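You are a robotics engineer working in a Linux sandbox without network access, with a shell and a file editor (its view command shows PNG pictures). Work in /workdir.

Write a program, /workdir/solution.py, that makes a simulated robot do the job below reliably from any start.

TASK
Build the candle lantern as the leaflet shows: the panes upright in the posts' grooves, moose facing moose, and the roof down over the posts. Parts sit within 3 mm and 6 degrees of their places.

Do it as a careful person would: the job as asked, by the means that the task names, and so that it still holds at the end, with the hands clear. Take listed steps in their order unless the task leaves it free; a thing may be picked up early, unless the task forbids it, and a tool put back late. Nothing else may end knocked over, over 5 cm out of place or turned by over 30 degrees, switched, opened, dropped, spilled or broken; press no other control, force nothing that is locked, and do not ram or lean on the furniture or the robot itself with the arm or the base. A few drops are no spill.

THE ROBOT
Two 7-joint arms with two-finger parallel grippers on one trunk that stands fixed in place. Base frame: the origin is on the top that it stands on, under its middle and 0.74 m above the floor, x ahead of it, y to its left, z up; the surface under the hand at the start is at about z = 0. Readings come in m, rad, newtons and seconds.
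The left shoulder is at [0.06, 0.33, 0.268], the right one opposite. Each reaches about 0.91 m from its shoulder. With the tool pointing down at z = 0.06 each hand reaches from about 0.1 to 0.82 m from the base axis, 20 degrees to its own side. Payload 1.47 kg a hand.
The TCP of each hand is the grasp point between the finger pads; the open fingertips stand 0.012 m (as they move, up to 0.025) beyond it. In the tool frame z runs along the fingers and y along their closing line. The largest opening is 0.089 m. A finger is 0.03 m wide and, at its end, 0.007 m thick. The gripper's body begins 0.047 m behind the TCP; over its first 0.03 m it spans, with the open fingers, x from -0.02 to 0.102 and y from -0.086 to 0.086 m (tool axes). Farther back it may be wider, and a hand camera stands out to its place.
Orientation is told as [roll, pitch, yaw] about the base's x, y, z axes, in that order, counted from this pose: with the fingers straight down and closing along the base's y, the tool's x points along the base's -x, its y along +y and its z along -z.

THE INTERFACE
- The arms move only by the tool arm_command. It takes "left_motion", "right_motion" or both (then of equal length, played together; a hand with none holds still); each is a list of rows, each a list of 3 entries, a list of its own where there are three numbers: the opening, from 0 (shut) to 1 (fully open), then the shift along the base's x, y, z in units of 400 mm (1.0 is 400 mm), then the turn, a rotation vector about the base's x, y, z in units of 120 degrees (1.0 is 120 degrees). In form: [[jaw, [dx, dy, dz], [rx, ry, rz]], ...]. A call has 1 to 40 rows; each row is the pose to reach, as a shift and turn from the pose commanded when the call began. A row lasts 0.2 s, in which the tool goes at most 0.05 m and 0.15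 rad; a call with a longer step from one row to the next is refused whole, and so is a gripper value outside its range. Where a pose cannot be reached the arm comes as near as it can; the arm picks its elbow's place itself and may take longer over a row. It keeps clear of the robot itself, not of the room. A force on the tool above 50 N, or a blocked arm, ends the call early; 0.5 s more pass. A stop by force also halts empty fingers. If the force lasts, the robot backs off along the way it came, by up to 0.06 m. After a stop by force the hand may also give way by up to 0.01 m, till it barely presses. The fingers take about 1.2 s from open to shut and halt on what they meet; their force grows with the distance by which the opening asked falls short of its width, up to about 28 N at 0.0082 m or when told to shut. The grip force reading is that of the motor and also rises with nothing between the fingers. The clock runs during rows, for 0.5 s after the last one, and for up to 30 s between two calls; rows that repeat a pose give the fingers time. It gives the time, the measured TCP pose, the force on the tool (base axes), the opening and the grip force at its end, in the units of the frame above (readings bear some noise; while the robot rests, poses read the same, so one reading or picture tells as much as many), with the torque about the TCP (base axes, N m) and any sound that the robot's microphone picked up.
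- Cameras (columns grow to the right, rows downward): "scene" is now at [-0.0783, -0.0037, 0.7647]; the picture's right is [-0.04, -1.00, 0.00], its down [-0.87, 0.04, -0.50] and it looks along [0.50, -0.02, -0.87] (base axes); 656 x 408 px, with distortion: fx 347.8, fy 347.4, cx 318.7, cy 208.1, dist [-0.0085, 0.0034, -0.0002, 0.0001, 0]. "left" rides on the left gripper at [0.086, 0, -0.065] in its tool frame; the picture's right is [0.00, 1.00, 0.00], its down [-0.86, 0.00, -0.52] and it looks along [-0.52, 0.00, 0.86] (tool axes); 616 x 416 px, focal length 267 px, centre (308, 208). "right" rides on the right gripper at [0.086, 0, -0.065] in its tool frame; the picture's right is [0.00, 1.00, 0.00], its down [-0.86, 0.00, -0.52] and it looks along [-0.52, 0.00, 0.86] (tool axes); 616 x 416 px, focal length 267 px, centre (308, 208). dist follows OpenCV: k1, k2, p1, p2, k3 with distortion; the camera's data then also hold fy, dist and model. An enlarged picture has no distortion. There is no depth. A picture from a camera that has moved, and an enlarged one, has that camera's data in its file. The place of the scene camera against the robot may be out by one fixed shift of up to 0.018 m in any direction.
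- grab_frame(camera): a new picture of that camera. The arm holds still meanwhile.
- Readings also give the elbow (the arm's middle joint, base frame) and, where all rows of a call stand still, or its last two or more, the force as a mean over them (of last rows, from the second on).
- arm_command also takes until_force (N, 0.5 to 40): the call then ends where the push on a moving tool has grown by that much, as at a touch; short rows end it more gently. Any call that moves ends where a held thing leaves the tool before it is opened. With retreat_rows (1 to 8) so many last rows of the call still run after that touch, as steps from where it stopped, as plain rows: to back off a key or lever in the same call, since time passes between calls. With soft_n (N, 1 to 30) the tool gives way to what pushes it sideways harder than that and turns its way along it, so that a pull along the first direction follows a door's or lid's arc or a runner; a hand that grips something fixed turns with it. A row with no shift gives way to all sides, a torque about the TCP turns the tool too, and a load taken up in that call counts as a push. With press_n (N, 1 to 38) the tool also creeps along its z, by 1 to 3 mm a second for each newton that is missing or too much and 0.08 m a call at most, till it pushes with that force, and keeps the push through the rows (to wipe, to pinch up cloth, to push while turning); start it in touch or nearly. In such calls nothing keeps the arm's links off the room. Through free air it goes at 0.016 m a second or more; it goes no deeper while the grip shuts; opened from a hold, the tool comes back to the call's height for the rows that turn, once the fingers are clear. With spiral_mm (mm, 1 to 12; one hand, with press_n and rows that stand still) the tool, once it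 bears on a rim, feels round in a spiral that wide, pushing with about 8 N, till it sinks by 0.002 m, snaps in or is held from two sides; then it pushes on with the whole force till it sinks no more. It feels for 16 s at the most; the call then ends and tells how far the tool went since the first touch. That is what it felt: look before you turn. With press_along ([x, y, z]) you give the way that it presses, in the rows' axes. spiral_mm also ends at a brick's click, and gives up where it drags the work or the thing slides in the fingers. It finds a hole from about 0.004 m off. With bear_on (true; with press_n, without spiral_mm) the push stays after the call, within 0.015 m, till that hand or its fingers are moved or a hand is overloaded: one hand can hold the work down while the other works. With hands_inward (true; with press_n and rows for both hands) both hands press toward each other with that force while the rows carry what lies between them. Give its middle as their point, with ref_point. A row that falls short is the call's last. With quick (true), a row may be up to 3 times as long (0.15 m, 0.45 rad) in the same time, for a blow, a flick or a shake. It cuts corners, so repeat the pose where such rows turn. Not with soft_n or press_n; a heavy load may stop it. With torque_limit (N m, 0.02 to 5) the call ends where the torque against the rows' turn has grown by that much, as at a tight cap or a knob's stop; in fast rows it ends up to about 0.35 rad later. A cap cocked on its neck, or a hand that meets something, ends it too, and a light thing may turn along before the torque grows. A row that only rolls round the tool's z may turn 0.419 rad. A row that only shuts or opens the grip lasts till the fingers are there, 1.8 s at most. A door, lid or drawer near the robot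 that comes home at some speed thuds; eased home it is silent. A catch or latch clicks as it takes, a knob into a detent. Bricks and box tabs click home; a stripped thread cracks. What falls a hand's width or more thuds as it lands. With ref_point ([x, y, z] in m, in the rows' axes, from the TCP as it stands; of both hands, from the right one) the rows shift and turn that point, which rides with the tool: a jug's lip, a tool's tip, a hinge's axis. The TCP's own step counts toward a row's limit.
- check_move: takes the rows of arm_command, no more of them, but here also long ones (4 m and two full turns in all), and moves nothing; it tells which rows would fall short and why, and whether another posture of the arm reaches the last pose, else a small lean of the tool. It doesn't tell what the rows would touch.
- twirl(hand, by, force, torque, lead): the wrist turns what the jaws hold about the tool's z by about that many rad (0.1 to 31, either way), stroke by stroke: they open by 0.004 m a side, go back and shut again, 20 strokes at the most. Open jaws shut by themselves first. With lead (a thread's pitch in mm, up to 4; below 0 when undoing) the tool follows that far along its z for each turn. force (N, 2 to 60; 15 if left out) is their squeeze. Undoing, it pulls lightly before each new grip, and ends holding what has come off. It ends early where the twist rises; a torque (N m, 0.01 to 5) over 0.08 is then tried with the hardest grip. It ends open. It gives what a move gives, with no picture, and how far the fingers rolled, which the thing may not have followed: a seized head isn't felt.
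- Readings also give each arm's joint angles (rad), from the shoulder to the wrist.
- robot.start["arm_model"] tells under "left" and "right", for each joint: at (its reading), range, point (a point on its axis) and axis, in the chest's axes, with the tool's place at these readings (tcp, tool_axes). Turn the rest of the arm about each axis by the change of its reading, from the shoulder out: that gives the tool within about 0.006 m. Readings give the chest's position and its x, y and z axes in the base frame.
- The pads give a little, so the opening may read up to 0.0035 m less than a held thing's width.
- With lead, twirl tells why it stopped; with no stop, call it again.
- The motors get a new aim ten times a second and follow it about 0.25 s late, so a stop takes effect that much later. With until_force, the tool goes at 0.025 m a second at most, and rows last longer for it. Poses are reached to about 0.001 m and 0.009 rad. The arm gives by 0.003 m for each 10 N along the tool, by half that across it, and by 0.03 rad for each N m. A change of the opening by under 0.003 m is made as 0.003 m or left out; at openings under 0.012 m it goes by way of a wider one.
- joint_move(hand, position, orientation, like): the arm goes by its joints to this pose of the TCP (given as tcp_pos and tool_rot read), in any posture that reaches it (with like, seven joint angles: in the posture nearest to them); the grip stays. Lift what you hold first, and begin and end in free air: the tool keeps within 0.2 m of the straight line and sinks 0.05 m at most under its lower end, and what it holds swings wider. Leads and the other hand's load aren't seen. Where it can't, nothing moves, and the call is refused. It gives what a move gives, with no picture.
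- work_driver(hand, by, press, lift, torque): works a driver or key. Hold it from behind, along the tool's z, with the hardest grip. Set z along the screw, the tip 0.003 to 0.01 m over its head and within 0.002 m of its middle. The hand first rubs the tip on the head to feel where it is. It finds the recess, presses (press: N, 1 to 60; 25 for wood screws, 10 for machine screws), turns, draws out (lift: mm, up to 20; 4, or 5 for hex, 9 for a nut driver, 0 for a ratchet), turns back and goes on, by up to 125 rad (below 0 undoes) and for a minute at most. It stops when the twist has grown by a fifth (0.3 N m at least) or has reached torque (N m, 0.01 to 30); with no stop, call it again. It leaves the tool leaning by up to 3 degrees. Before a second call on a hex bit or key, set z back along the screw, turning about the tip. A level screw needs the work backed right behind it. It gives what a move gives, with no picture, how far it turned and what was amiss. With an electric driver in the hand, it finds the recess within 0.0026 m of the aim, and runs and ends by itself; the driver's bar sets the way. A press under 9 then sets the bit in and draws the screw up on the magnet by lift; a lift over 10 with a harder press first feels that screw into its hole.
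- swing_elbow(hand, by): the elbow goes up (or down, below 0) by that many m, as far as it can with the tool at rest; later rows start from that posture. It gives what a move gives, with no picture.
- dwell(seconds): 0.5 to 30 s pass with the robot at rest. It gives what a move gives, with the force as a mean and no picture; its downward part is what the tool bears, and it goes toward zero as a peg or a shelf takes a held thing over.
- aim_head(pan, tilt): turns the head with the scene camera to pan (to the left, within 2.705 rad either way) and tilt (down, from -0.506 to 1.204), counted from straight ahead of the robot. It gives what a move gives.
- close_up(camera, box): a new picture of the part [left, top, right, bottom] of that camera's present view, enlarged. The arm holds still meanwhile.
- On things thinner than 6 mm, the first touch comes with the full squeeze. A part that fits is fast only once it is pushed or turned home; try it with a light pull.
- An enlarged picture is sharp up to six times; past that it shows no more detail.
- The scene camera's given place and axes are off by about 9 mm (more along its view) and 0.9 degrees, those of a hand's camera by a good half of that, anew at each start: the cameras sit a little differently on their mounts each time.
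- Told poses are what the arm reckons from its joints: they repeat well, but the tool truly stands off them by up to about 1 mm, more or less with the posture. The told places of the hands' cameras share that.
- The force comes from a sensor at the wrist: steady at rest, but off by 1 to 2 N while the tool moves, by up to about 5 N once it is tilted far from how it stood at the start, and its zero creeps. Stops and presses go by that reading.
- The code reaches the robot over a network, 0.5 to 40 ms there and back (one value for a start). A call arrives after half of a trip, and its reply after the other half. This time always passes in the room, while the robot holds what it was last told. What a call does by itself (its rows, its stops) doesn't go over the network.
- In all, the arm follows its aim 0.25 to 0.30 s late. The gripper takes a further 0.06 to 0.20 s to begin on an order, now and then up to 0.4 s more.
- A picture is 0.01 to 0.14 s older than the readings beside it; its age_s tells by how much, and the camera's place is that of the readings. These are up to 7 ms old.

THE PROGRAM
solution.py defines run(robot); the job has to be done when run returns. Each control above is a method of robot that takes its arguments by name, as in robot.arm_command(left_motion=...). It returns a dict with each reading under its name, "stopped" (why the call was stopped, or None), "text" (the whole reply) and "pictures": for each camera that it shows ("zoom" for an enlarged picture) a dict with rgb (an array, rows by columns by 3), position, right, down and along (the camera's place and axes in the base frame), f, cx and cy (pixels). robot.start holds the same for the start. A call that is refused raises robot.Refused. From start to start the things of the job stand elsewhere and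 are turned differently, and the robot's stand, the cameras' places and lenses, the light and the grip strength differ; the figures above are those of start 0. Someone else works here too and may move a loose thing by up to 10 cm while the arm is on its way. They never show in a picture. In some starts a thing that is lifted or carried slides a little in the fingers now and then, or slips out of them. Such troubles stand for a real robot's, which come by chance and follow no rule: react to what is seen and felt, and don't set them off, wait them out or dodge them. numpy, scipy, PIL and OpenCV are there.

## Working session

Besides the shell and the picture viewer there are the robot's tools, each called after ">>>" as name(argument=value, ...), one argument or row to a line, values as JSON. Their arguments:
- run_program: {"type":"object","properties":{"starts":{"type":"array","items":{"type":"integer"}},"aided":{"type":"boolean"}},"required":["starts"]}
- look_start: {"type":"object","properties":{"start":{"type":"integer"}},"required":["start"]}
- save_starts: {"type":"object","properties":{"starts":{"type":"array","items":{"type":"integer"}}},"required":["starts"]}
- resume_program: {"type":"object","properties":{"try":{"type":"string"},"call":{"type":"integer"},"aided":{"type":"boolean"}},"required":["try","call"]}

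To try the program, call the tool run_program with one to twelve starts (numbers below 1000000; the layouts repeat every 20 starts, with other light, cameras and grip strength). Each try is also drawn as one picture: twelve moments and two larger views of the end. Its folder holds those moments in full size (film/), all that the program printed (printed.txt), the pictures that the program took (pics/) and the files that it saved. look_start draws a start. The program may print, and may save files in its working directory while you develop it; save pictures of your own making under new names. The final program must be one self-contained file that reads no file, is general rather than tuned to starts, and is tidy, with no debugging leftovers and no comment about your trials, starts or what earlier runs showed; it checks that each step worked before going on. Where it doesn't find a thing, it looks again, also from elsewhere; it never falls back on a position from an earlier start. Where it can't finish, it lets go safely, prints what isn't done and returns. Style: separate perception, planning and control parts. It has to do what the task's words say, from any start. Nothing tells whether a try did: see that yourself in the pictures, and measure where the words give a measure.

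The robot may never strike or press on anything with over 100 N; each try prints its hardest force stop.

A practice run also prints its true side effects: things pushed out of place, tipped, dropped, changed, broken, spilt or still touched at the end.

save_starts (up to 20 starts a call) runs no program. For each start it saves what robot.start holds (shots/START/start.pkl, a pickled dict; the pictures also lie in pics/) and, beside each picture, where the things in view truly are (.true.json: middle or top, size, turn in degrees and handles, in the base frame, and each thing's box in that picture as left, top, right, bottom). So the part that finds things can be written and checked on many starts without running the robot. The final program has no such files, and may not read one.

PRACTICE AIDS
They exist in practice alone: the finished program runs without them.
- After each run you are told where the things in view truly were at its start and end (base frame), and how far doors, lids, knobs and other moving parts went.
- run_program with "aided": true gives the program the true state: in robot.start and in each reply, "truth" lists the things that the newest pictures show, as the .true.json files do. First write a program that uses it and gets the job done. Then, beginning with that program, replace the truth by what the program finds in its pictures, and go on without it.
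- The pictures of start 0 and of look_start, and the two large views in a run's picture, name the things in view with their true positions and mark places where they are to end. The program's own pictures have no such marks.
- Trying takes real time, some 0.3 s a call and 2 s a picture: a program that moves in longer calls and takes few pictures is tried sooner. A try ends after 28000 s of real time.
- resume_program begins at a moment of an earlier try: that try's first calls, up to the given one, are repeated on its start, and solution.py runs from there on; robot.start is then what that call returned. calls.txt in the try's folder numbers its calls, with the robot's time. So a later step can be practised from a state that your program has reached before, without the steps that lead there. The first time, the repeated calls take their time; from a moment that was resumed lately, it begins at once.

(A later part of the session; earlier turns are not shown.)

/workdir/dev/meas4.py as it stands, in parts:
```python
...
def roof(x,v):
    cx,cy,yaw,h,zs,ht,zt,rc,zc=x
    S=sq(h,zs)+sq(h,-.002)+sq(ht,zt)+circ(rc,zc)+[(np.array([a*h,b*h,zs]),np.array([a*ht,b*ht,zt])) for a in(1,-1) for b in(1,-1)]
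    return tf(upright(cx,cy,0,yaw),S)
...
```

>>> run_program(
  starts=[10,11,12,13,14,15,16,17,18,19],
)

```text
start 10: the program ran to its end; ended at 465 s after 329 calls; force stops 0; side effects: none; picture: runs/029_start10/film.png
truly, at the start (base frame, m): lantern base middle [0.44, 0.021, 0.017], turned 7.0 degrees; pillar candle middle [0.125, 0.076, 0.03], turned 13.0 degrees; grooved post middle [0.335, 0.251, 0.075], turned -56.0 degrees; grooved post middle [0.385, 0.284, 0.075], turned 34.0 degrees; grooved post middle [0.368, 0.201, 0.075], turned 34.0 degrees; grooved post middle [0.418, 0.234, 0.075], turned -146.0 degrees; moose pane middle [0.457, -0.172, 0.062], turned -92.0 degrees; pine pane middle [0.455, -0.272, 0.062], turned -92.0 degrees; moose pane middle [0.51, -0.274, 0.062], turned -92.0 degrees; pine pane middle [0.513, -0.174, 0.062], turned -92.0 degrees; copper roof middle [0.271, -0.153, 0.035], turned 125.0 degrees; post block middle [0.376, 0.243, 0.012], turned -56.0 degrees; lantern leaflet middle [0.657, 0.022, 0.133], turned -91.0 degrees; pane block middle [0.484, -0.223, 0.012], turned -92.0 degrees; end plate middle [0.451, 0.502, 0.071], turned -90.0 degrees; filter pad middle [0.451, 0.537, 0.071], turned -90.0 degrees
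truly, at the end (base frame, m): lantern base middle [0.44, 0.021, 0.017], turned 7.0 degrees; grooved post middle [0.389, 0.061, 0.073], turned 97.0 degrees; grooved post middle [0.481, 0.072, 0.073], turned 5.0 degrees; grooved post middle [0.492, -0.019, 0.073], turned -84.0 degrees; grooved post middle [0.4, -0.031, 0.073], turned -174.0 degrees; moose pane middle [0.435, 0.067, 0.078], turned 7.0 degrees; pine pane middle [0.487, 0.026, 0.078], turned -83.0 degrees; pine pane middle [0.395, 0.016, 0.078], turned -83.0 degrees; copper roof middle [0.44, 0.021, 0.16], turned 97.0 degrees; pressure gauge middle [0.276, 0.64, 0.021], turned -90.0 degrees; filter pad middle [0.451, 0.537, 0.071], turned -90.0 degrees; hollow frame middle [0.451, 0.572, 0.071], turned -90.0 degrees; end plate middle [0.451, 0.502, 0.071], turned -90.0 degrees; filter pad middle [0.451, 0.607, 0.071], turned -90.0 degrees; waffle plate middle [0.451, 0.642, 0.071], turned 90.0 degrees; filter pad middle [0.451, 0.677, 0.071], turned -90.0 degrees
The lantern is built.

start 11: the program ran to its end; ended at 446 s after 328 calls; force stops 0; side effects: none; picture: runs/029_start11/film.png
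truly, at the start (base frame, m): lantern base middle [0.265, 0.074, 0.017], turned 14.0 degrees; pillar candle middle [0.382, -0.01, 0.03], turned 112.0 degrees; grooved post middle [0.235, 0.299, 0.075], turned -105.0 degrees; grooved post middle [0.293, 0.284, 0.075], turned -15.0 degrees; grooved post middle [0.22, 0.241, 0.075], turned -15.0 degrees; grooved post middle [0.278, 0.226, 0.075], turned 165.0 degrees; moose pane middle [0.397, -0.135, 0.062], turned -94.0 degrees; pine pane middle [0.389, -0.235, 0.062], turned -94.0 degrees; moose pane middle [0.445, -0.239, 0.062], turned -94.0 degrees; pine pane middle [0.452, -0.14, 0.062], turned -94.0 degrees; copper roof middle [0.087, -0.161, 0.035], turned 47.0 degrees; pane block middle [0.421, -0.187, 0.012], turned -94.0 degrees; lantern leaflet middle [0.596, 0.133, 0.133], turned -89.0 degrees; post block middle [0.256, 0.263, 0.012], turned -105.0 degrees; end plate middle [0.401, 0.552, 0.071], turned -90.0 degrees; filter pad middle [0.401, 0.587, 0.071], turned -90.0 degrees
truly, at the end (base frame, m): lantern base middle [0.265, 0.074, 0.017], turned 14.0 degrees; pillar candle middle [0.265, 0.074, 0.052], turned -24.0 degrees; grooved post middle [0.232, 0.018, 0.073], turned -165.0 degrees; grooved post middle [0.321, 0.04, 0.073], turned -78.0 degrees; grooved post middle [0.299, 0.13, 0.073], turned 14.0 degrees; grooved post middle [0.21, 0.108, 0.073], turned 104.0 degrees; moose pane middle [0.254, 0.119, 0.078], turned -166.0 degrees; pine pane middle [0.221, 0.063, 0.078], turned -76.0 degrees; moose pane middle [0.277, 0.03, 0.078], turned 13.0 degrees; pine pane middle [0.311, 0.086, 0.078], turned -76.0 degrees; copper roof middle [0.265, 0.074, 0.16], turned 14.0 degrees; end plate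 middle [0.401, 0.552, 0.071], turned -90.0 degrees; filter pad middle [0.401, 0.587, 0.071], turned -90.0 degrees; hollow frame middle [0.401, 0.622, 0.071], turned -90.0 degrees; filter pad middle [0.401, 0.657, 0.071], turned -90.0 degrees; pressure gauge middle [0.226, 0.69, 0.021], turned -90.0 degrees
The lantern is built.

start 12: the program ran to its end; ended at 485 s after 353 calls; force stops 0; side effects: none; picture: runs/029_start12/film.png
truly, at the start (base frame, m): lantern base middle [0.214, 0.106, 0.017], turned -2.0 degrees; pillar candle middle [0.178, -0.124, 0.03], turned 154.0 degrees; grooved post middle [0.354, 0.228, 0.075], turned -104.0 degrees; grooved post middle [0.412, 0.214, 0.075], turned -14.0 degrees; grooved post middle [0.339, 0.17, 0.075], turned -14.0 degrees; grooved post middle [0.397, 0.155, 0.075], turned 166.0 degrees; moose pane middle [0.407, -0.162, 0.062], turned -81.0 degrees; pine pane middle [0.423, -0.261, 0.062], turned -81.0 degrees; moose pane middle [0.478, -0.252, 0.062], turned -81.0 degrees; pine pane middle [0.462, -0.153, 0.062], turned -81.0 degrees; copper roof middle [0.275, -0.326, 0.035], turned 160.0 degrees; pane block middle [0.442, -0.207, 0.012], turned -81.0 degrees; post block middle [0.375, 0.192, 0.012], turned -104.0 degrees; lantern leaflet middle [0.617, 0.013, 0.133], turned -90.0 degrees
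truly, at the end (base frame, m): lantern base middle [0.214, 0.107, 0.017], turned -3.0 degrees; grooved post middle [0.258, 0.059, 0.073], turned -92.0 degrees; grooved post middle [0.165, 0.063, 0.073], turned 177.0 degrees; grooved post middle [0.17, 0.155, 0.073], turned 87.0 degrees; grooved post middle [0.262, 0.151, 0.073], turned -3.0 degrees; moose pane middle [0.216, 0.153, 0.078], turned -2.0 degrees; pine pane middle [0.259, 0.106, 0.078], turned -92.0 degrees; moose pane middle [0.212, 0.061, 0.078], turned -3.0 degrees; pine pane middle [0.167, 0.109, 0.078], turned -92.0 degrees; copper roof middle [0.214, 0.108, 0.16], turned 177.0 degrees; pressure gauge middle [0.276, 0.64, 0.021], turned -90.0 degrees; filter pad middle [0.451, 0.537, 0.071], turned -90.0 degrees; hollow frame middle [0.451, 0.572, 0.071], turned -90.0 degrees; end plate middle [0.451, 0.502, 0.071], turned -90.0 degrees; filter pad middle [0.451, 0.607, 0.071], turned -90.0 degrees; waffle plate middle [0.451, 0.642, 0.071], turned 90.0 degrees
The lantern is built.

start 13: the program ran to its end; ended at 499 s after 368 calls; force stops 0; side effects: none; picture: runs/029_start13/film.png
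truly, at the start (base frame, m): lantern base middle [0.289, 0.033, 0.017], turned -99.0 degrees; pillar candle middle [0.255, 0.171, 0.03], turned 113.0 degrees; grooved post middle [0.275, 0.337, 0.075], turned -75.0 degrees; grooved post middle [0.332, 0.353, 0.075], turned 15.0 degrees; grooved post middle [0.291, 0.279, 0.075], turned 15.0 degrees; grooved post middle [0.348, 0.295, 0.075], turned -165.0 degrees; moose pane middle [0.332, -0.161, 0.062], turned -101.0 degrees; pine pane middle [0.312, -0.259, 0.062], turned -101.0 degrees; moose pane middle [0.367, -0.27, 0.062], turned -101.0 degrees; pine pane middle [0.387, -0.172, 0.062], turned -101.0 degrees; copper roof middle [0.114, -0.134, 0.035], turned -67.0 degrees; lantern leaflet middle [0.561, 0.025, 0.133], turned -81.0 degrees; pane block middle [0.35, -0.215, 0.012], turned -101.0 degrees; post block middle [0.311, 0.316, 0.012], turned -75.0 degrees; end plate middle [0.401, 0.552, 0.071], turned -90.0 degrees
truly, at the end (base frame, m): lantern base middle [0.289, 0.034, 0.017], turned -99.0 degrees; grooved post middle [0.327, -0.019, 0.073], turned -99.0 degrees; grooved post middle [0.342, 0.072, 0.073], turned -9.0 degrees; grooved post middle [0.251, 0.086, 0.073], turned 80.0 degrees; grooved post middle [0.236, -0.005, 0.073], turned 171.0 degrees; moose pane middle [0.334, 0.027, 0.078], turned -99.0 degrees; moose pane middle [0.243, 0.041, 0.078], turned -99.0 degrees; pine pane middle [0.297, 0.079, 0.078], turned 171.0 degrees; copper roof middle [0.289, 0.033, 0.16], turned -99.0 degrees; end plate middle [0.401, 0.552, 0.071], turned -90.0 degrees; filter pad middle [0.401, 0.587, 0.071], turned -90.0 degrees; hollow frame middle [0.401, 0.622, 0.071], turned -90.0 degrees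; filter pad middle [0.401, 0.657, 0.071], turned -90.0 degrees; pressure gauge middle [0.226, 0.69, 0.021], turned -90.0 degrees; waffle plate middle [0.401, 0.692, 0.071], turned 90.0 degrees; filter pad middle [0.401, 0.727, 0.071], turned -90.0 degrees
The lantern is built.

start 14: the program ran to its end; ended at 482 s after 346 calls; force stops 0; side effects: none; picture: runs/029_start14/film.png
truly, at the start (base frame, m): lantern base middle [0.337, -0.084, 0.017], turned -88.0 degrees; pillar candle middle [0.278, 0.147, 0.03], turned -7.0 degrees; grooved post middle [0.386, 0.296, 0.075], turned -77.0 degrees; grooved post middle [0.444, 0.31, 0.075], turned 13.0 degrees; grooved post middle [0.399, 0.238, 0.075], turned 13.0 degrees; grooved post middle [0.458, 0.251, 0.075], turned -167.0 degrees; moose pane middle [0.44, -0.233, 0.062], turned -93.0 degrees; pine pane middle [0.434, -0.333, 0.062], turned -93.0 degrees; moose pane middle [0.49, -0.336, 0.062], turned -93.0 degrees; pine pane middle [0.496, -0.236, 0.062], turned -93.0 degrees; copper roof middle [0.281, -0.299, 0.035], turned -153.0 degrees; pane block middle [0.465, -0.284, 0.012], turned -93.0 degrees; lantern leaflet middle [0.656, 0.091, 0.133], turned -90.0 degrees; post block middle [0.422, 0.274, 0.012], turned -77.0 degrees
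truly, at the end (base frame, m): lantern base middle [0.337, -0.084, 0.017], turned -89.0 degrees; pillar candle middle [0.337, -0.085, 0.052], turned -21.0 degrees; grooved post middle [0.292, -0.131, 0.073], turned -179.0 degrees; grooved post middle [0.384, -0.129, 0.073], turned -89.0 degrees; grooved post middle [0.29, -0.039, 0.073], turned 91.0 degrees; grooved post middle [0.382, -0.037, 0.073], turned 1.0 degrees; moose pane middle [0.337, -0.039, 0.078], turned -179.0 degrees; pine pane middle [0.384, -0.083, 0.078], turned -89.0 degrees; moose pane middle [0.338, -0.13, 0.078], turned -179.0 degrees; pine pane middle [0.291, -0.085, 0.078], turned -89.0 degrees; copper roof middle [0.337, -0.083, 0.16], turned -179.0 degrees; pressure gauge middle [0.276, 0.64, 0.021], turned -90.0 degrees; filter pad middle [0.451, 0.537, 0.071], turned -90.0 degrees; hollow frame middle [0.451, 0.572, 0.071], turned -90.0 degrees; end plate middle [0.451, 0.502, 0.071], turned -90.0 degrees; filter pad middle [0.451, 0.607, 0.071], turned -90.0 degrees
Setback: the moose pane is not between the fingers
The lantern is built.

start 15: the program ran to its end; ended at 471 s after 341 calls; force stops 0; side effects: none; picture: runs/029_start15/film.png
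truly, at the start (base frame, m): lantern base middle [0.367, -0.016, 0.017], turned -145.0 degrees; pillar candle middle [0.211, 0.025, 0.03], turned 177.0 degrees; grooved post middle [0.388, 0.235, 0.075], turned -89.0 degrees; grooved post middle [0.448, 0.236, 0.075], turned 1.0 degrees; grooved post middle [0.389, 0.175, 0.075], turned 1.0 degrees; grooved post middle [0.449, 0.176, 0.075], turned -179.0 degrees; moose pane middle [0.392, -0.179, 0.062], turned -84.0 degrees; pine pane middle [0.403, -0.278, 0.062], turned -84.0 degrees; moose pane middle [0.458, -0.272, 0.062], turned -84.0 degrees; pine pane middle [0.447, -0.173, 0.062], turned -84.0 degrees; copper roof middle [0.215, -0.277, 0.035], turned 116.0 degrees; lantern leaflet middle [0.594, 0.007, 0.133], turned -90.0 degrees; post block middle [0.419, 0.205, 0.012], turned -89.0 degrees; pane block middle [0.425, -0.225, 0.012], turned -84.0 degrees
truly, at the end (base frame, m): lantern base middle [0.367, -0.017, 0.017], turned -145.0 degrees; grooved post middle [0.431, -0.028, 0.073], turned -54.0 degrees; grooved post middle [0.378, 0.047, 0.073], turned 34.0 degrees; grooved post middle [0.303, -0.006, 0.073], turned 124.0 degrees; grooved post middle [0.356, -0.081, 0.073], turned -144.0 degrees; moose pane middle [0.341, 0.02, 0.078], turned 35.0 degrees; pine pane middle [0.329, -0.044, 0.078], turned -55.0 degrees; moose pane middle [0.394, -0.054, 0.078], turned -145.0 degrees; pine pane middle [0.404, 0.01, 0.078], turned 125.0 degrees; copper roof middle [0.367, -0.017, 0.16], turned 125.0 degrees; filter pad middle [0.401, 0.537, 0.071], turned -90.0 degrees; hollow frame middle [0.401, 0.572, 0.071], turned -90.0 degrees; end plate middle [0.401, 0.502, 0.071], turned -90.0 degrees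; filter pad middle [0.401, 0.607, 0.071], turned -90.0 degrees; pressure gauge middle [0.226, 0.64, 0.021], turned -90.0 degrees; waffle plate middle [0.401, 0.642, 0.071], turned 90.0 degrees
The lantern is built.

start 16: the program ran to its end; ended at 452 s after 347 calls; force stops 0; side effects: none; picture: runs/029_start16/film.png
truly, at the start (base frame, m): lantern base middle [0.391, 0.047, 0.017], turned -55.0 degrees; pillar candle middle [0.301, -0.094, 0.03], turned 116.0 degrees; grooved post middle [0.207, 0.236, 0.075], turned -80.0 degrees; grooved post middle [0.266, 0.247, 0.075], turned 10.0 degrees; grooved post middle [0.218, 0.177, 0.075], turned 10.0 degrees; grooved post middle [0.277, 0.188, 0.075], turned -170.0 degrees; moose pane middle [0.444, -0.218, 0.062], turned -107.0 degrees; pine pane middle [0.415, -0.314, 0.062], turned -107.0 degrees; moose pane middle [0.469, -0.33, 0.062], turned -107.0 degrees; pine pane middle [0.497, -0.234, 0.062], turned -107.0 degrees; copper roof middle [0.211, -0.262, 0.035], turned 19.0 degrees; pane block middle [0.456, -0.274, 0.012], turned -107.0 degrees; post block middle [0.242, 0.212, 0.012], turned -80.0 degrees; lantern leaflet middle [0.653, 0.002, 0.133], turned -89.0 degrees
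truly, at the end (base frame, m): lantern base middle [0.392, 0.047, 0.017], turned -55.0 degrees; pillar candle middle [0.392, 0.047, 0.052], turned 135.0 degrees; grooved post middle [0.328, 0.058, 0.073], turned 125.0 degrees; grooved post middle [0.456, 0.036, 0.073], turned -55.0 degrees; grooved post middle [0.403, 0.111, 0.073], turned 35.0 degrees; grooved post middle [0.381, -0.017, 0.073], turned -145.0 degrees; moose pane middle [0.365, 0.085, 0.078], turned -145.0 degrees; pine pane middle [0.429, 0.074, 0.078], turned -55.0 degrees; moose pane middle [0.419, 0.01, 0.078], turned -145.0 degrees; pine pane middle [0.354, 0.021, 0.078], turned -55.0 degrees; copper roof middle [0.392, 0.047, 0.16], turned -55.0 degrees; pressure gauge middle [0.276, 0.64, 0.021], turned -90.0 degrees; filter pad middle [0.451, 0.537, 0.071], turned -90.0 degrees; hollow frame middle [0.451, 0.572, 0.071], turned -90.0 degrees; end plate middle [0.451, 0.502, 0.071], turned -90.0 degrees; filter pad middle [0.451, 0.607, 0.071], turned -90.0 degrees
The lantern is built.

start 17: the program ran to its end; ended at 536 s after 368 calls; force stops 0; side effects: none; picture: runs/029_start17/film.png
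truly, at the start (base frame, m): lantern base middle [0.214, 0.15, 0.017], turned -36.0 degrees; pillar candle middle [0.292, -0.072, 0.03], turned -1.0 degrees; grooved post middle [0.412, 0.08, 0.075], turned -120.0 degrees; grooved post middle [0.464, 0.05, 0.075], turned -30.0 degrees; grooved post middle [0.382, 0.028, 0.075], turned -30.0 degrees; grooved post middle [0.433, -0.002, 0.075], turned 150.0 degrees; moose pane middle [0.391, -0.252, 0.062], turned -121.0 degrees; pine pane middle [0.339, -0.337, 0.062], turned -121.0 degrees; moose pane middle [0.387, -0.366, 0.062], turned -121.0 degrees; pine pane middle [0.439, -0.281, 0.062], turned -121.0 degrees; copper roof middle [0.098, -0.186, 0.035], turned -120.0 degrees; pane block middle [0.389, -0.309, 0.012], turned -121.0 degrees; post block middle [0.423, 0.039, 0.012], turned -120.0 degrees; lantern leaflet middle [0.639, -0.082, 0.133], turned -91.0 degrees; end plate middle [0.451, 0.402, 0.071], turned -90.0 degrees
truly, at the end (base frame, m): lantern base middle [0.214, 0.15, 0.017], turned -36.0 degrees; pillar candle middle [0.215, 0.15, 0.052], turned 68.0 degrees; grooved post middle [0.204, 0.214, 0.073], turned 53.0 degrees; grooved post middle [0.279, 0.16, 0.073], turned -35.0 degrees; grooved post middle [0.15, 0.139, 0.073], turned 144.0 degrees; grooved post middle [0.225, 0.086, 0.073], turned -126.0 degrees; moose pane middle [0.177, 0.177, 0.078], turned -126.0 degrees; pine pane middle [0.188, 0.113, 0.078], turned -35.0 degrees; moose pane middle [0.253, 0.123, 0.078], turned -126.0 degrees; pine pane middle [0.241, 0.187, 0.078], turned -35.0 degrees; copper roof middle [0.214, 0.15, 0.16], turned 144.0 degrees; waffle plate middle [0.451, 0.542, 0.071], turned 90.0 degrees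; filter pad middle [0.451, 0.507, 0.071], turned -90.0 degrees; filter pad middle [0.451, 0.577, 0.071], turned -90.0 degrees; hollow frame middle [0.451, 0.472, 0.071], turned -90.0 degrees; filter pad middle [0.451, 0.437, 0.071], turned -90.0 degrees
Setback: the candle is not between the fingers
The lantern is built.

start 18: the program ran to its end; ended at 510 s after 348 calls; force stops 0; side effects: none; picture: runs/029_start18/film.png
truly, at the start (base frame, m): lantern base middle [0.181, 0.13, 0.017], turned -148.0 degrees; pillar candle middle [0.262, -0.015, 0.03], turned -105.0 degrees; grooved post middle [0.392, 0.226, 0.075], turned -102.0 degrees; grooved post middle [0.451, 0.213, 0.075], turned -12.0 degrees; grooved post middle [0.38, 0.167, 0.075], turned -12.0 degrees; grooved post middle [0.439, 0.155, 0.075], turned 168.0 degrees; moose pane middle [0.345, -0.146, 0.062], turned -79.0 degrees; pine pane middle [0.364, -0.244, 0.062], turned -79.0 degrees; moose pane middle [0.419, -0.234, 0.062], turned -79.0 degrees; pine pane middle [0.4, -0.136, 0.062], turned -79.0 degrees; copper roof middle [0.12, -0.186, 0.035], turned -166.0 degrees; post block middle [0.416, 0.19, 0.012], turned -102.0 degrees; pane block middle [0.382, -0.19, 0.012], turned -79.0 degrees; lantern leaflet middle [0.596, 0.055, 0.133], turned -92.0 degrees; end plate middle [0.401, 0.552, 0.071], turned -90.0 degrees
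truly, at the end (base frame, m): lantern base middle [0.181, 0.13, 0.017], turned -148.0 degrees; grooved post middle [0.167, 0.067, 0.073], turned -147.0 degrees; grooved post middle [0.118, 0.145, 0.073], turned 122.0 degrees; grooved post middle [0.245, 0.115, 0.073], turned -59.0 degrees; grooved post middle [0.196, 0.193, 0.073], turned 32.0 degrees; moose pane middle [0.221, 0.154, 0.078], turned -58.0 degrees; pine pane middle [0.206, 0.092, 0.078], turned 32.0 degrees; moose pane middle [0.142, 0.106, 0.078], turned -58.0 degrees; pine pane middle [0.157, 0.169, 0.078], turned -148.0 degrees; copper roof middle [0.182, 0.13, 0.16], turned 122.0 degrees; end plate middle [0.401, 0.552, 0.071], turned -90.0 degrees; filter pad middle [0.401, 0.587, 0.071], turned -90.0 degrees; hollow frame middle [0.401, 0.622, 0.071], turned -90.0 degrees; filter pad middle [0.401, 0.657, 0.071], turned -90.0 degrees; waffle plate middle [0.401, 0.692, 0.071], turned 90.0 degrees; filter pad middle [0.401, 0.727, 0.071], turned -90.0 degrees
Setback: the moose pane is not as it was in the fingers
The lantern is built.

start 19: the program ran to its end; ended at 499 s after 377 calls; force stops 0; side effects: none; picture: runs/029_start19/film.png
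truly, at the start (base frame, m): lantern base middle [0.37, 0.033, 0.017], turned 64.0 degrees; pillar candle middle [0.509, 0.001, 0.03], turned 76.0 degrees; grooved post middle [0.444, 0.273, 0.075], turned -84.0 degrees; grooved post middle [0.503, 0.279, 0.075], turned 6.0 degrees; grooved post middle [0.45, 0.213, 0.075], turned 6.0 degrees; grooved post middle [0.509, 0.219, 0.075], turned -174.0 degrees; moose pane middle [0.358, -0.156, 0.062], turned -94.0 degrees; pine pane middle [0.351, -0.256, 0.062], turned -94.0 degrees; moose pane middle [0.407, -0.26, 0.062], turned -94.0 degrees; pine pane middle [0.413, -0.16, 0.062], turned -94.0 degrees; copper roof middle [0.224, -0.28, 0.035], turned 141.0 degrees; pane block middle [0.382, -0.208, 0.012], turned -94.0 degrees; post block middle [0.476, 0.246, 0.012], turned -84.0 degrees; lantern leaflet middle [0.654, 0.014, 0.133], turned -91.0 degrees
truly, at the end (base frame, m): lantern base middle [0.37, 0.033, 0.017], turned 64.0 degrees; pillar candle middle [0.37, 0.032, 0.052], turned 170.0 degrees; grooved post middle [0.308, 0.011, 0.073], turned 156.0 degrees; grooved post middle [0.432, 0.054, 0.073], turned -24.0 degrees; grooved post middle [0.349, 0.094, 0.073], turned 65.0 degrees; grooved post middle [0.391, -0.029, 0.073], turned -115.0 degrees; moose pane middle [0.412, 0.013, 0.078], turned 64.0 degrees; pine pane middle [0.35, -0.009, 0.078], turned 155.0 degrees; moose pane middle [0.329, 0.053, 0.078], turned -115.0 degrees; pine pane middle [0.39, 0.074, 0.078], turned -26.0 degrees; copper roof middle [0.37, 0.033, 0.16], turned 65.0 degrees; pressure gauge middle [0.276, 0.64, 0.021], turned -90.0 degrees; filter pad middle [0.451, 0.537, 0.071], turned -90.0 degrees; hollow frame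 middle [0.451, 0.572, 0.071], turned -90.0 degrees; end plate middle [0.451, 0.502, 0.071], turned -90.0 degrees; filter pad middle [0.451, 0.607, 0.071], turned -90.0 degrees
Setback: the post slipped out of the fingers
The lantern is built.
```

```bash
cd /workdir && ls runs/029_start10 runs/029_start10/film; ls runs/029_start10/pics | tail -4; cat runs/029_start10/printed.txt | cut -c1-200 | head; tail -3 runs/029_start10/calls.txt | cut -c1-200
```

```text
runs/029_start10:
calls.txt
film
film.png
pics
printed.txt
solution.py

runs/029_start10/film:
00_0s.png
01_22s.png
02_45s.png
03_71s.png
04_98s.png
05_129s.png
06_155s.png
07_200s.png
08_249s.png
09_312s.png
10_395s.png
11_465s.png
358_zoom.json
358_zoom.png
367_zoom.json
367_zoom.png
The lantern is built.
327 460.5 s close_up
328 460.8 s check_move
329 465.1 s arm_command
```

View /workdir/runs/029_start10/film.png

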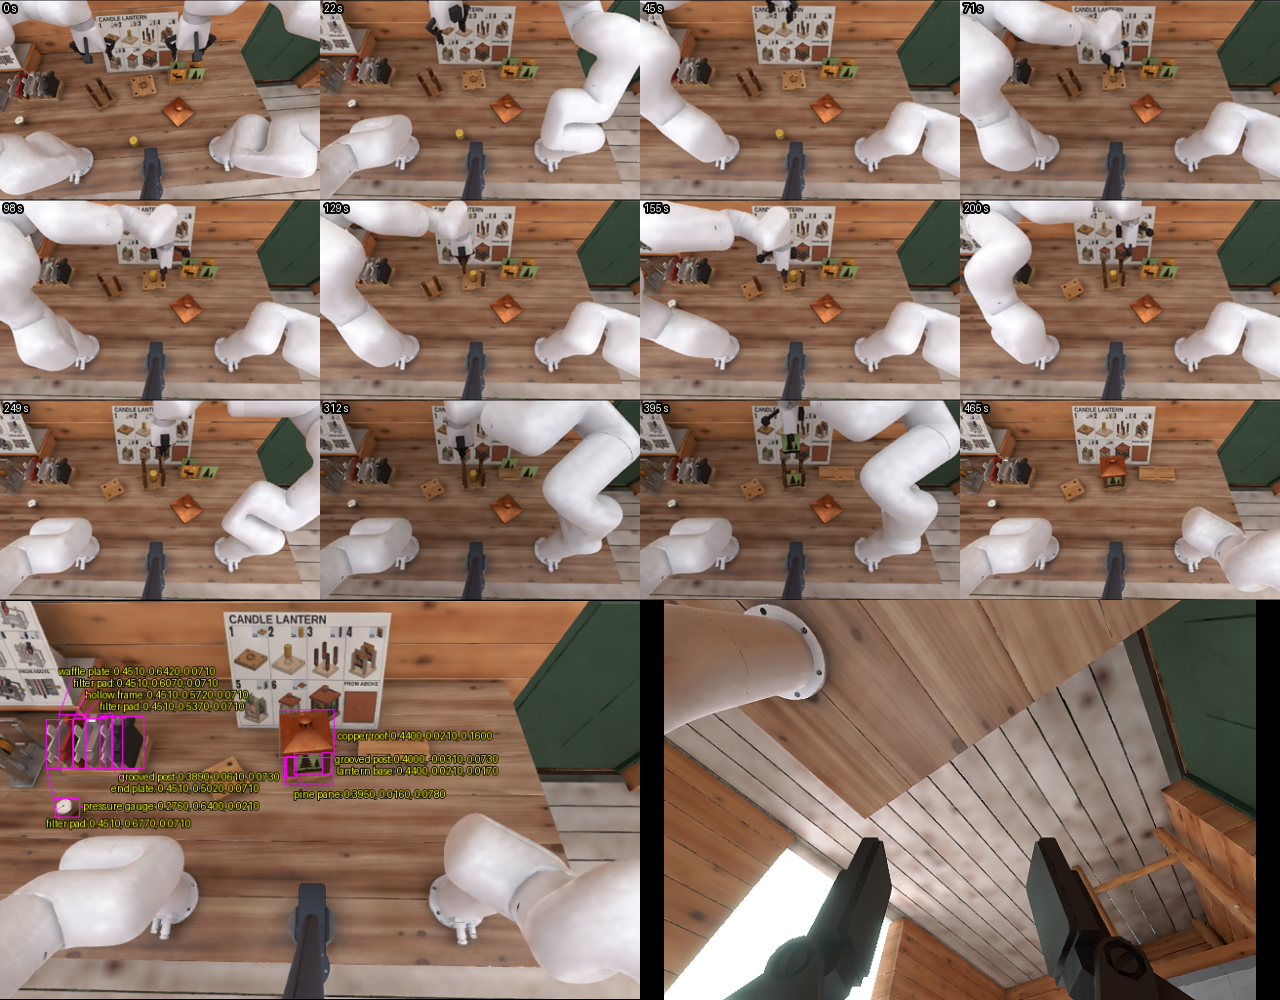

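```bash
cd /workdir && cat > lastlook.py <<'E'
import glob,sys
from PIL import Image, ImageDraw
runs=sorted(glob.glob('runs/%s_start*'%sys.argv[1]), key=lambda r:int(r.split('start')[1])); W,H=400,270
M=Image.new('RGB',(W*4,H*((len(runs)+3)//4)))
for k,r in enumerate(runs):
    p=sorted(glob.glob(r+'/pics/*_zoom.png'), key=lambda f:int(f.split('/')[-1].split('_')[0]))[-6]
    im=Image.open(p).convert('RGB').resize((W,H)); ImageDraw.Draw(im).text((4,4),r[5:],fill=(255,255,0)); M.paste(im,(W*(k%4),H*(k//4)))
M.save('m1.png')
E
python3 lastlook.py 029; cat > measure.py <<'E'
import numpy as np
def check(name,base,posts,moose,pine,roof,candle=None):
    bx,by,yaw=base; a=np.radians(yaw); R=np.array([[np.cos(a),np.sin(a)],[-np.sin(a),np.cos(a)]])
    loc=lambda p:R@(np.array(p[:2])-(bx,by)); w=lambda d,p:abs((d+p/2)%p-p/2); e=[];t=[]
    for p in posts:
        l=loc(p); e.append(np.linalg.norm(abs(l)-46)); t.append(w(p[2]-yaw-np.degrees(np.arctan2(l[1],l[0]))+45,360))
    for p in moose+pine:
        l=loc(p); e.append(np.linalg.norm(np.sort(abs(l))-(0,46))); t.append(w(p[2]-yaw,90))
    e.append(np.linalg.norm(loc(roof))); t.append(w(roof[2]-yaw,90))
    if candle: e.append(np.linalg.norm(loc(candle)))
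    opp=[np.linalg.norm(loc(g[0])+loc(g[1]))<4 for g in (moose,pine) if len(g)==2]
    print(name,'worst %.1f mm, %.0f deg'%(max(e),max(t)),'like faces like:',all(opp))
check(10,(440,21,7),[(389,61,97),(481,72,5),(492,-19,-84),(400,-31,-174)],[(435,67,7)],[(487,26,-83),(395,16,-83)],(440,21,97))
check(11,(265,74,14),[(232,18,-165),(321,40,-78),(299,130,14),(210,108,104)],[(254,119,-166),(277,30,13)],[(221,63,-76),(311,86,-76)],(265,74,14),(265,74))
check(12,(214,107,-3),[(258,59,-92),(165,63,177),(170,155,87),(262,151,-3)],[(216,153,-2),(212,61,-3)],[(259,106,-92),(167,109,-92)],(214,108,177))
check(13,(289,34,-99),[(327,-19,-99),(342,72,-9),(251,86,80),(236,-5,171)],[(334,27,-99),(243,41,-99)],[(297,79,171)],(289,33,-99))
check(14,(337,-84,-89),[(292,-131,-179),(384,-129,-89),(290,-39,91),(382,-37,1)],[(337,-39,-179),(338,-130,-179)],[(384,-83,-89),(291,-85,-89)],(337,-83,-179),(337,-85))
check(15,(367,-17,-145),[(431,-28,-54),(378,47,34),(303,-6,124),(356,-81,-144)],[(341,20,35),(394,-54,-145)],[(329,-44,-55),(404,10,125)],(367,-17,125))
check(16,(392,47,-55),[(328,58,125),(456,36,-55),(403,111,35),(381,-17,-145)],[(365,85,-145),(419,10,-145)],[(429,74,-55),(354,21,-55)],(392,47,-55),(392,47))
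check(17,(214,150,-36),[(204,214,53),(279,160,-35),(150,139,144),(225,86,-126)],[(177,177,-126),(253,123,-126)],[(188,113,-35),(241,187,-35)],(214,150,144),(215,150))
check(18,(181,130,-148),[(167,67,-147),(118,145,122),(245,115,-59),(196,193,32)],[(221,154,-58),(142,106,-58)],[(206,92,32),(157,169,-148)],(182,130,122))
check(19,(370,33,64),[(308,11,156),(432,54,-24),(349,94,65),(391,-29,-115)],[(412,13,64),(329,53,-115)],[(350,-9,155),(390,74,-26)],(370,33,65),(370,32))
E
python3 measure.py
```

```text
10 worst 1.5 mm, 1 deg like faces like: True
11 worst 1.6 mm, 2 deg like faces like: True
12 worst 1.7 mm, 1 deg like faces like: True
13 worst 1.0 mm, 1 deg like faces like: True
14 worst 1.3 mm, 0 deg like faces like: True
15 worst 0.9 mm, 1 deg like faces like: True
16 worst 0.9 mm, 0 deg like faces like: True
17 worst 1.8 mm, 1 deg like faces like: True
18 worst 1.2 mm, 1 deg like faces like: True
19 worst 1.0 mm, 2 deg like faces like: True
```

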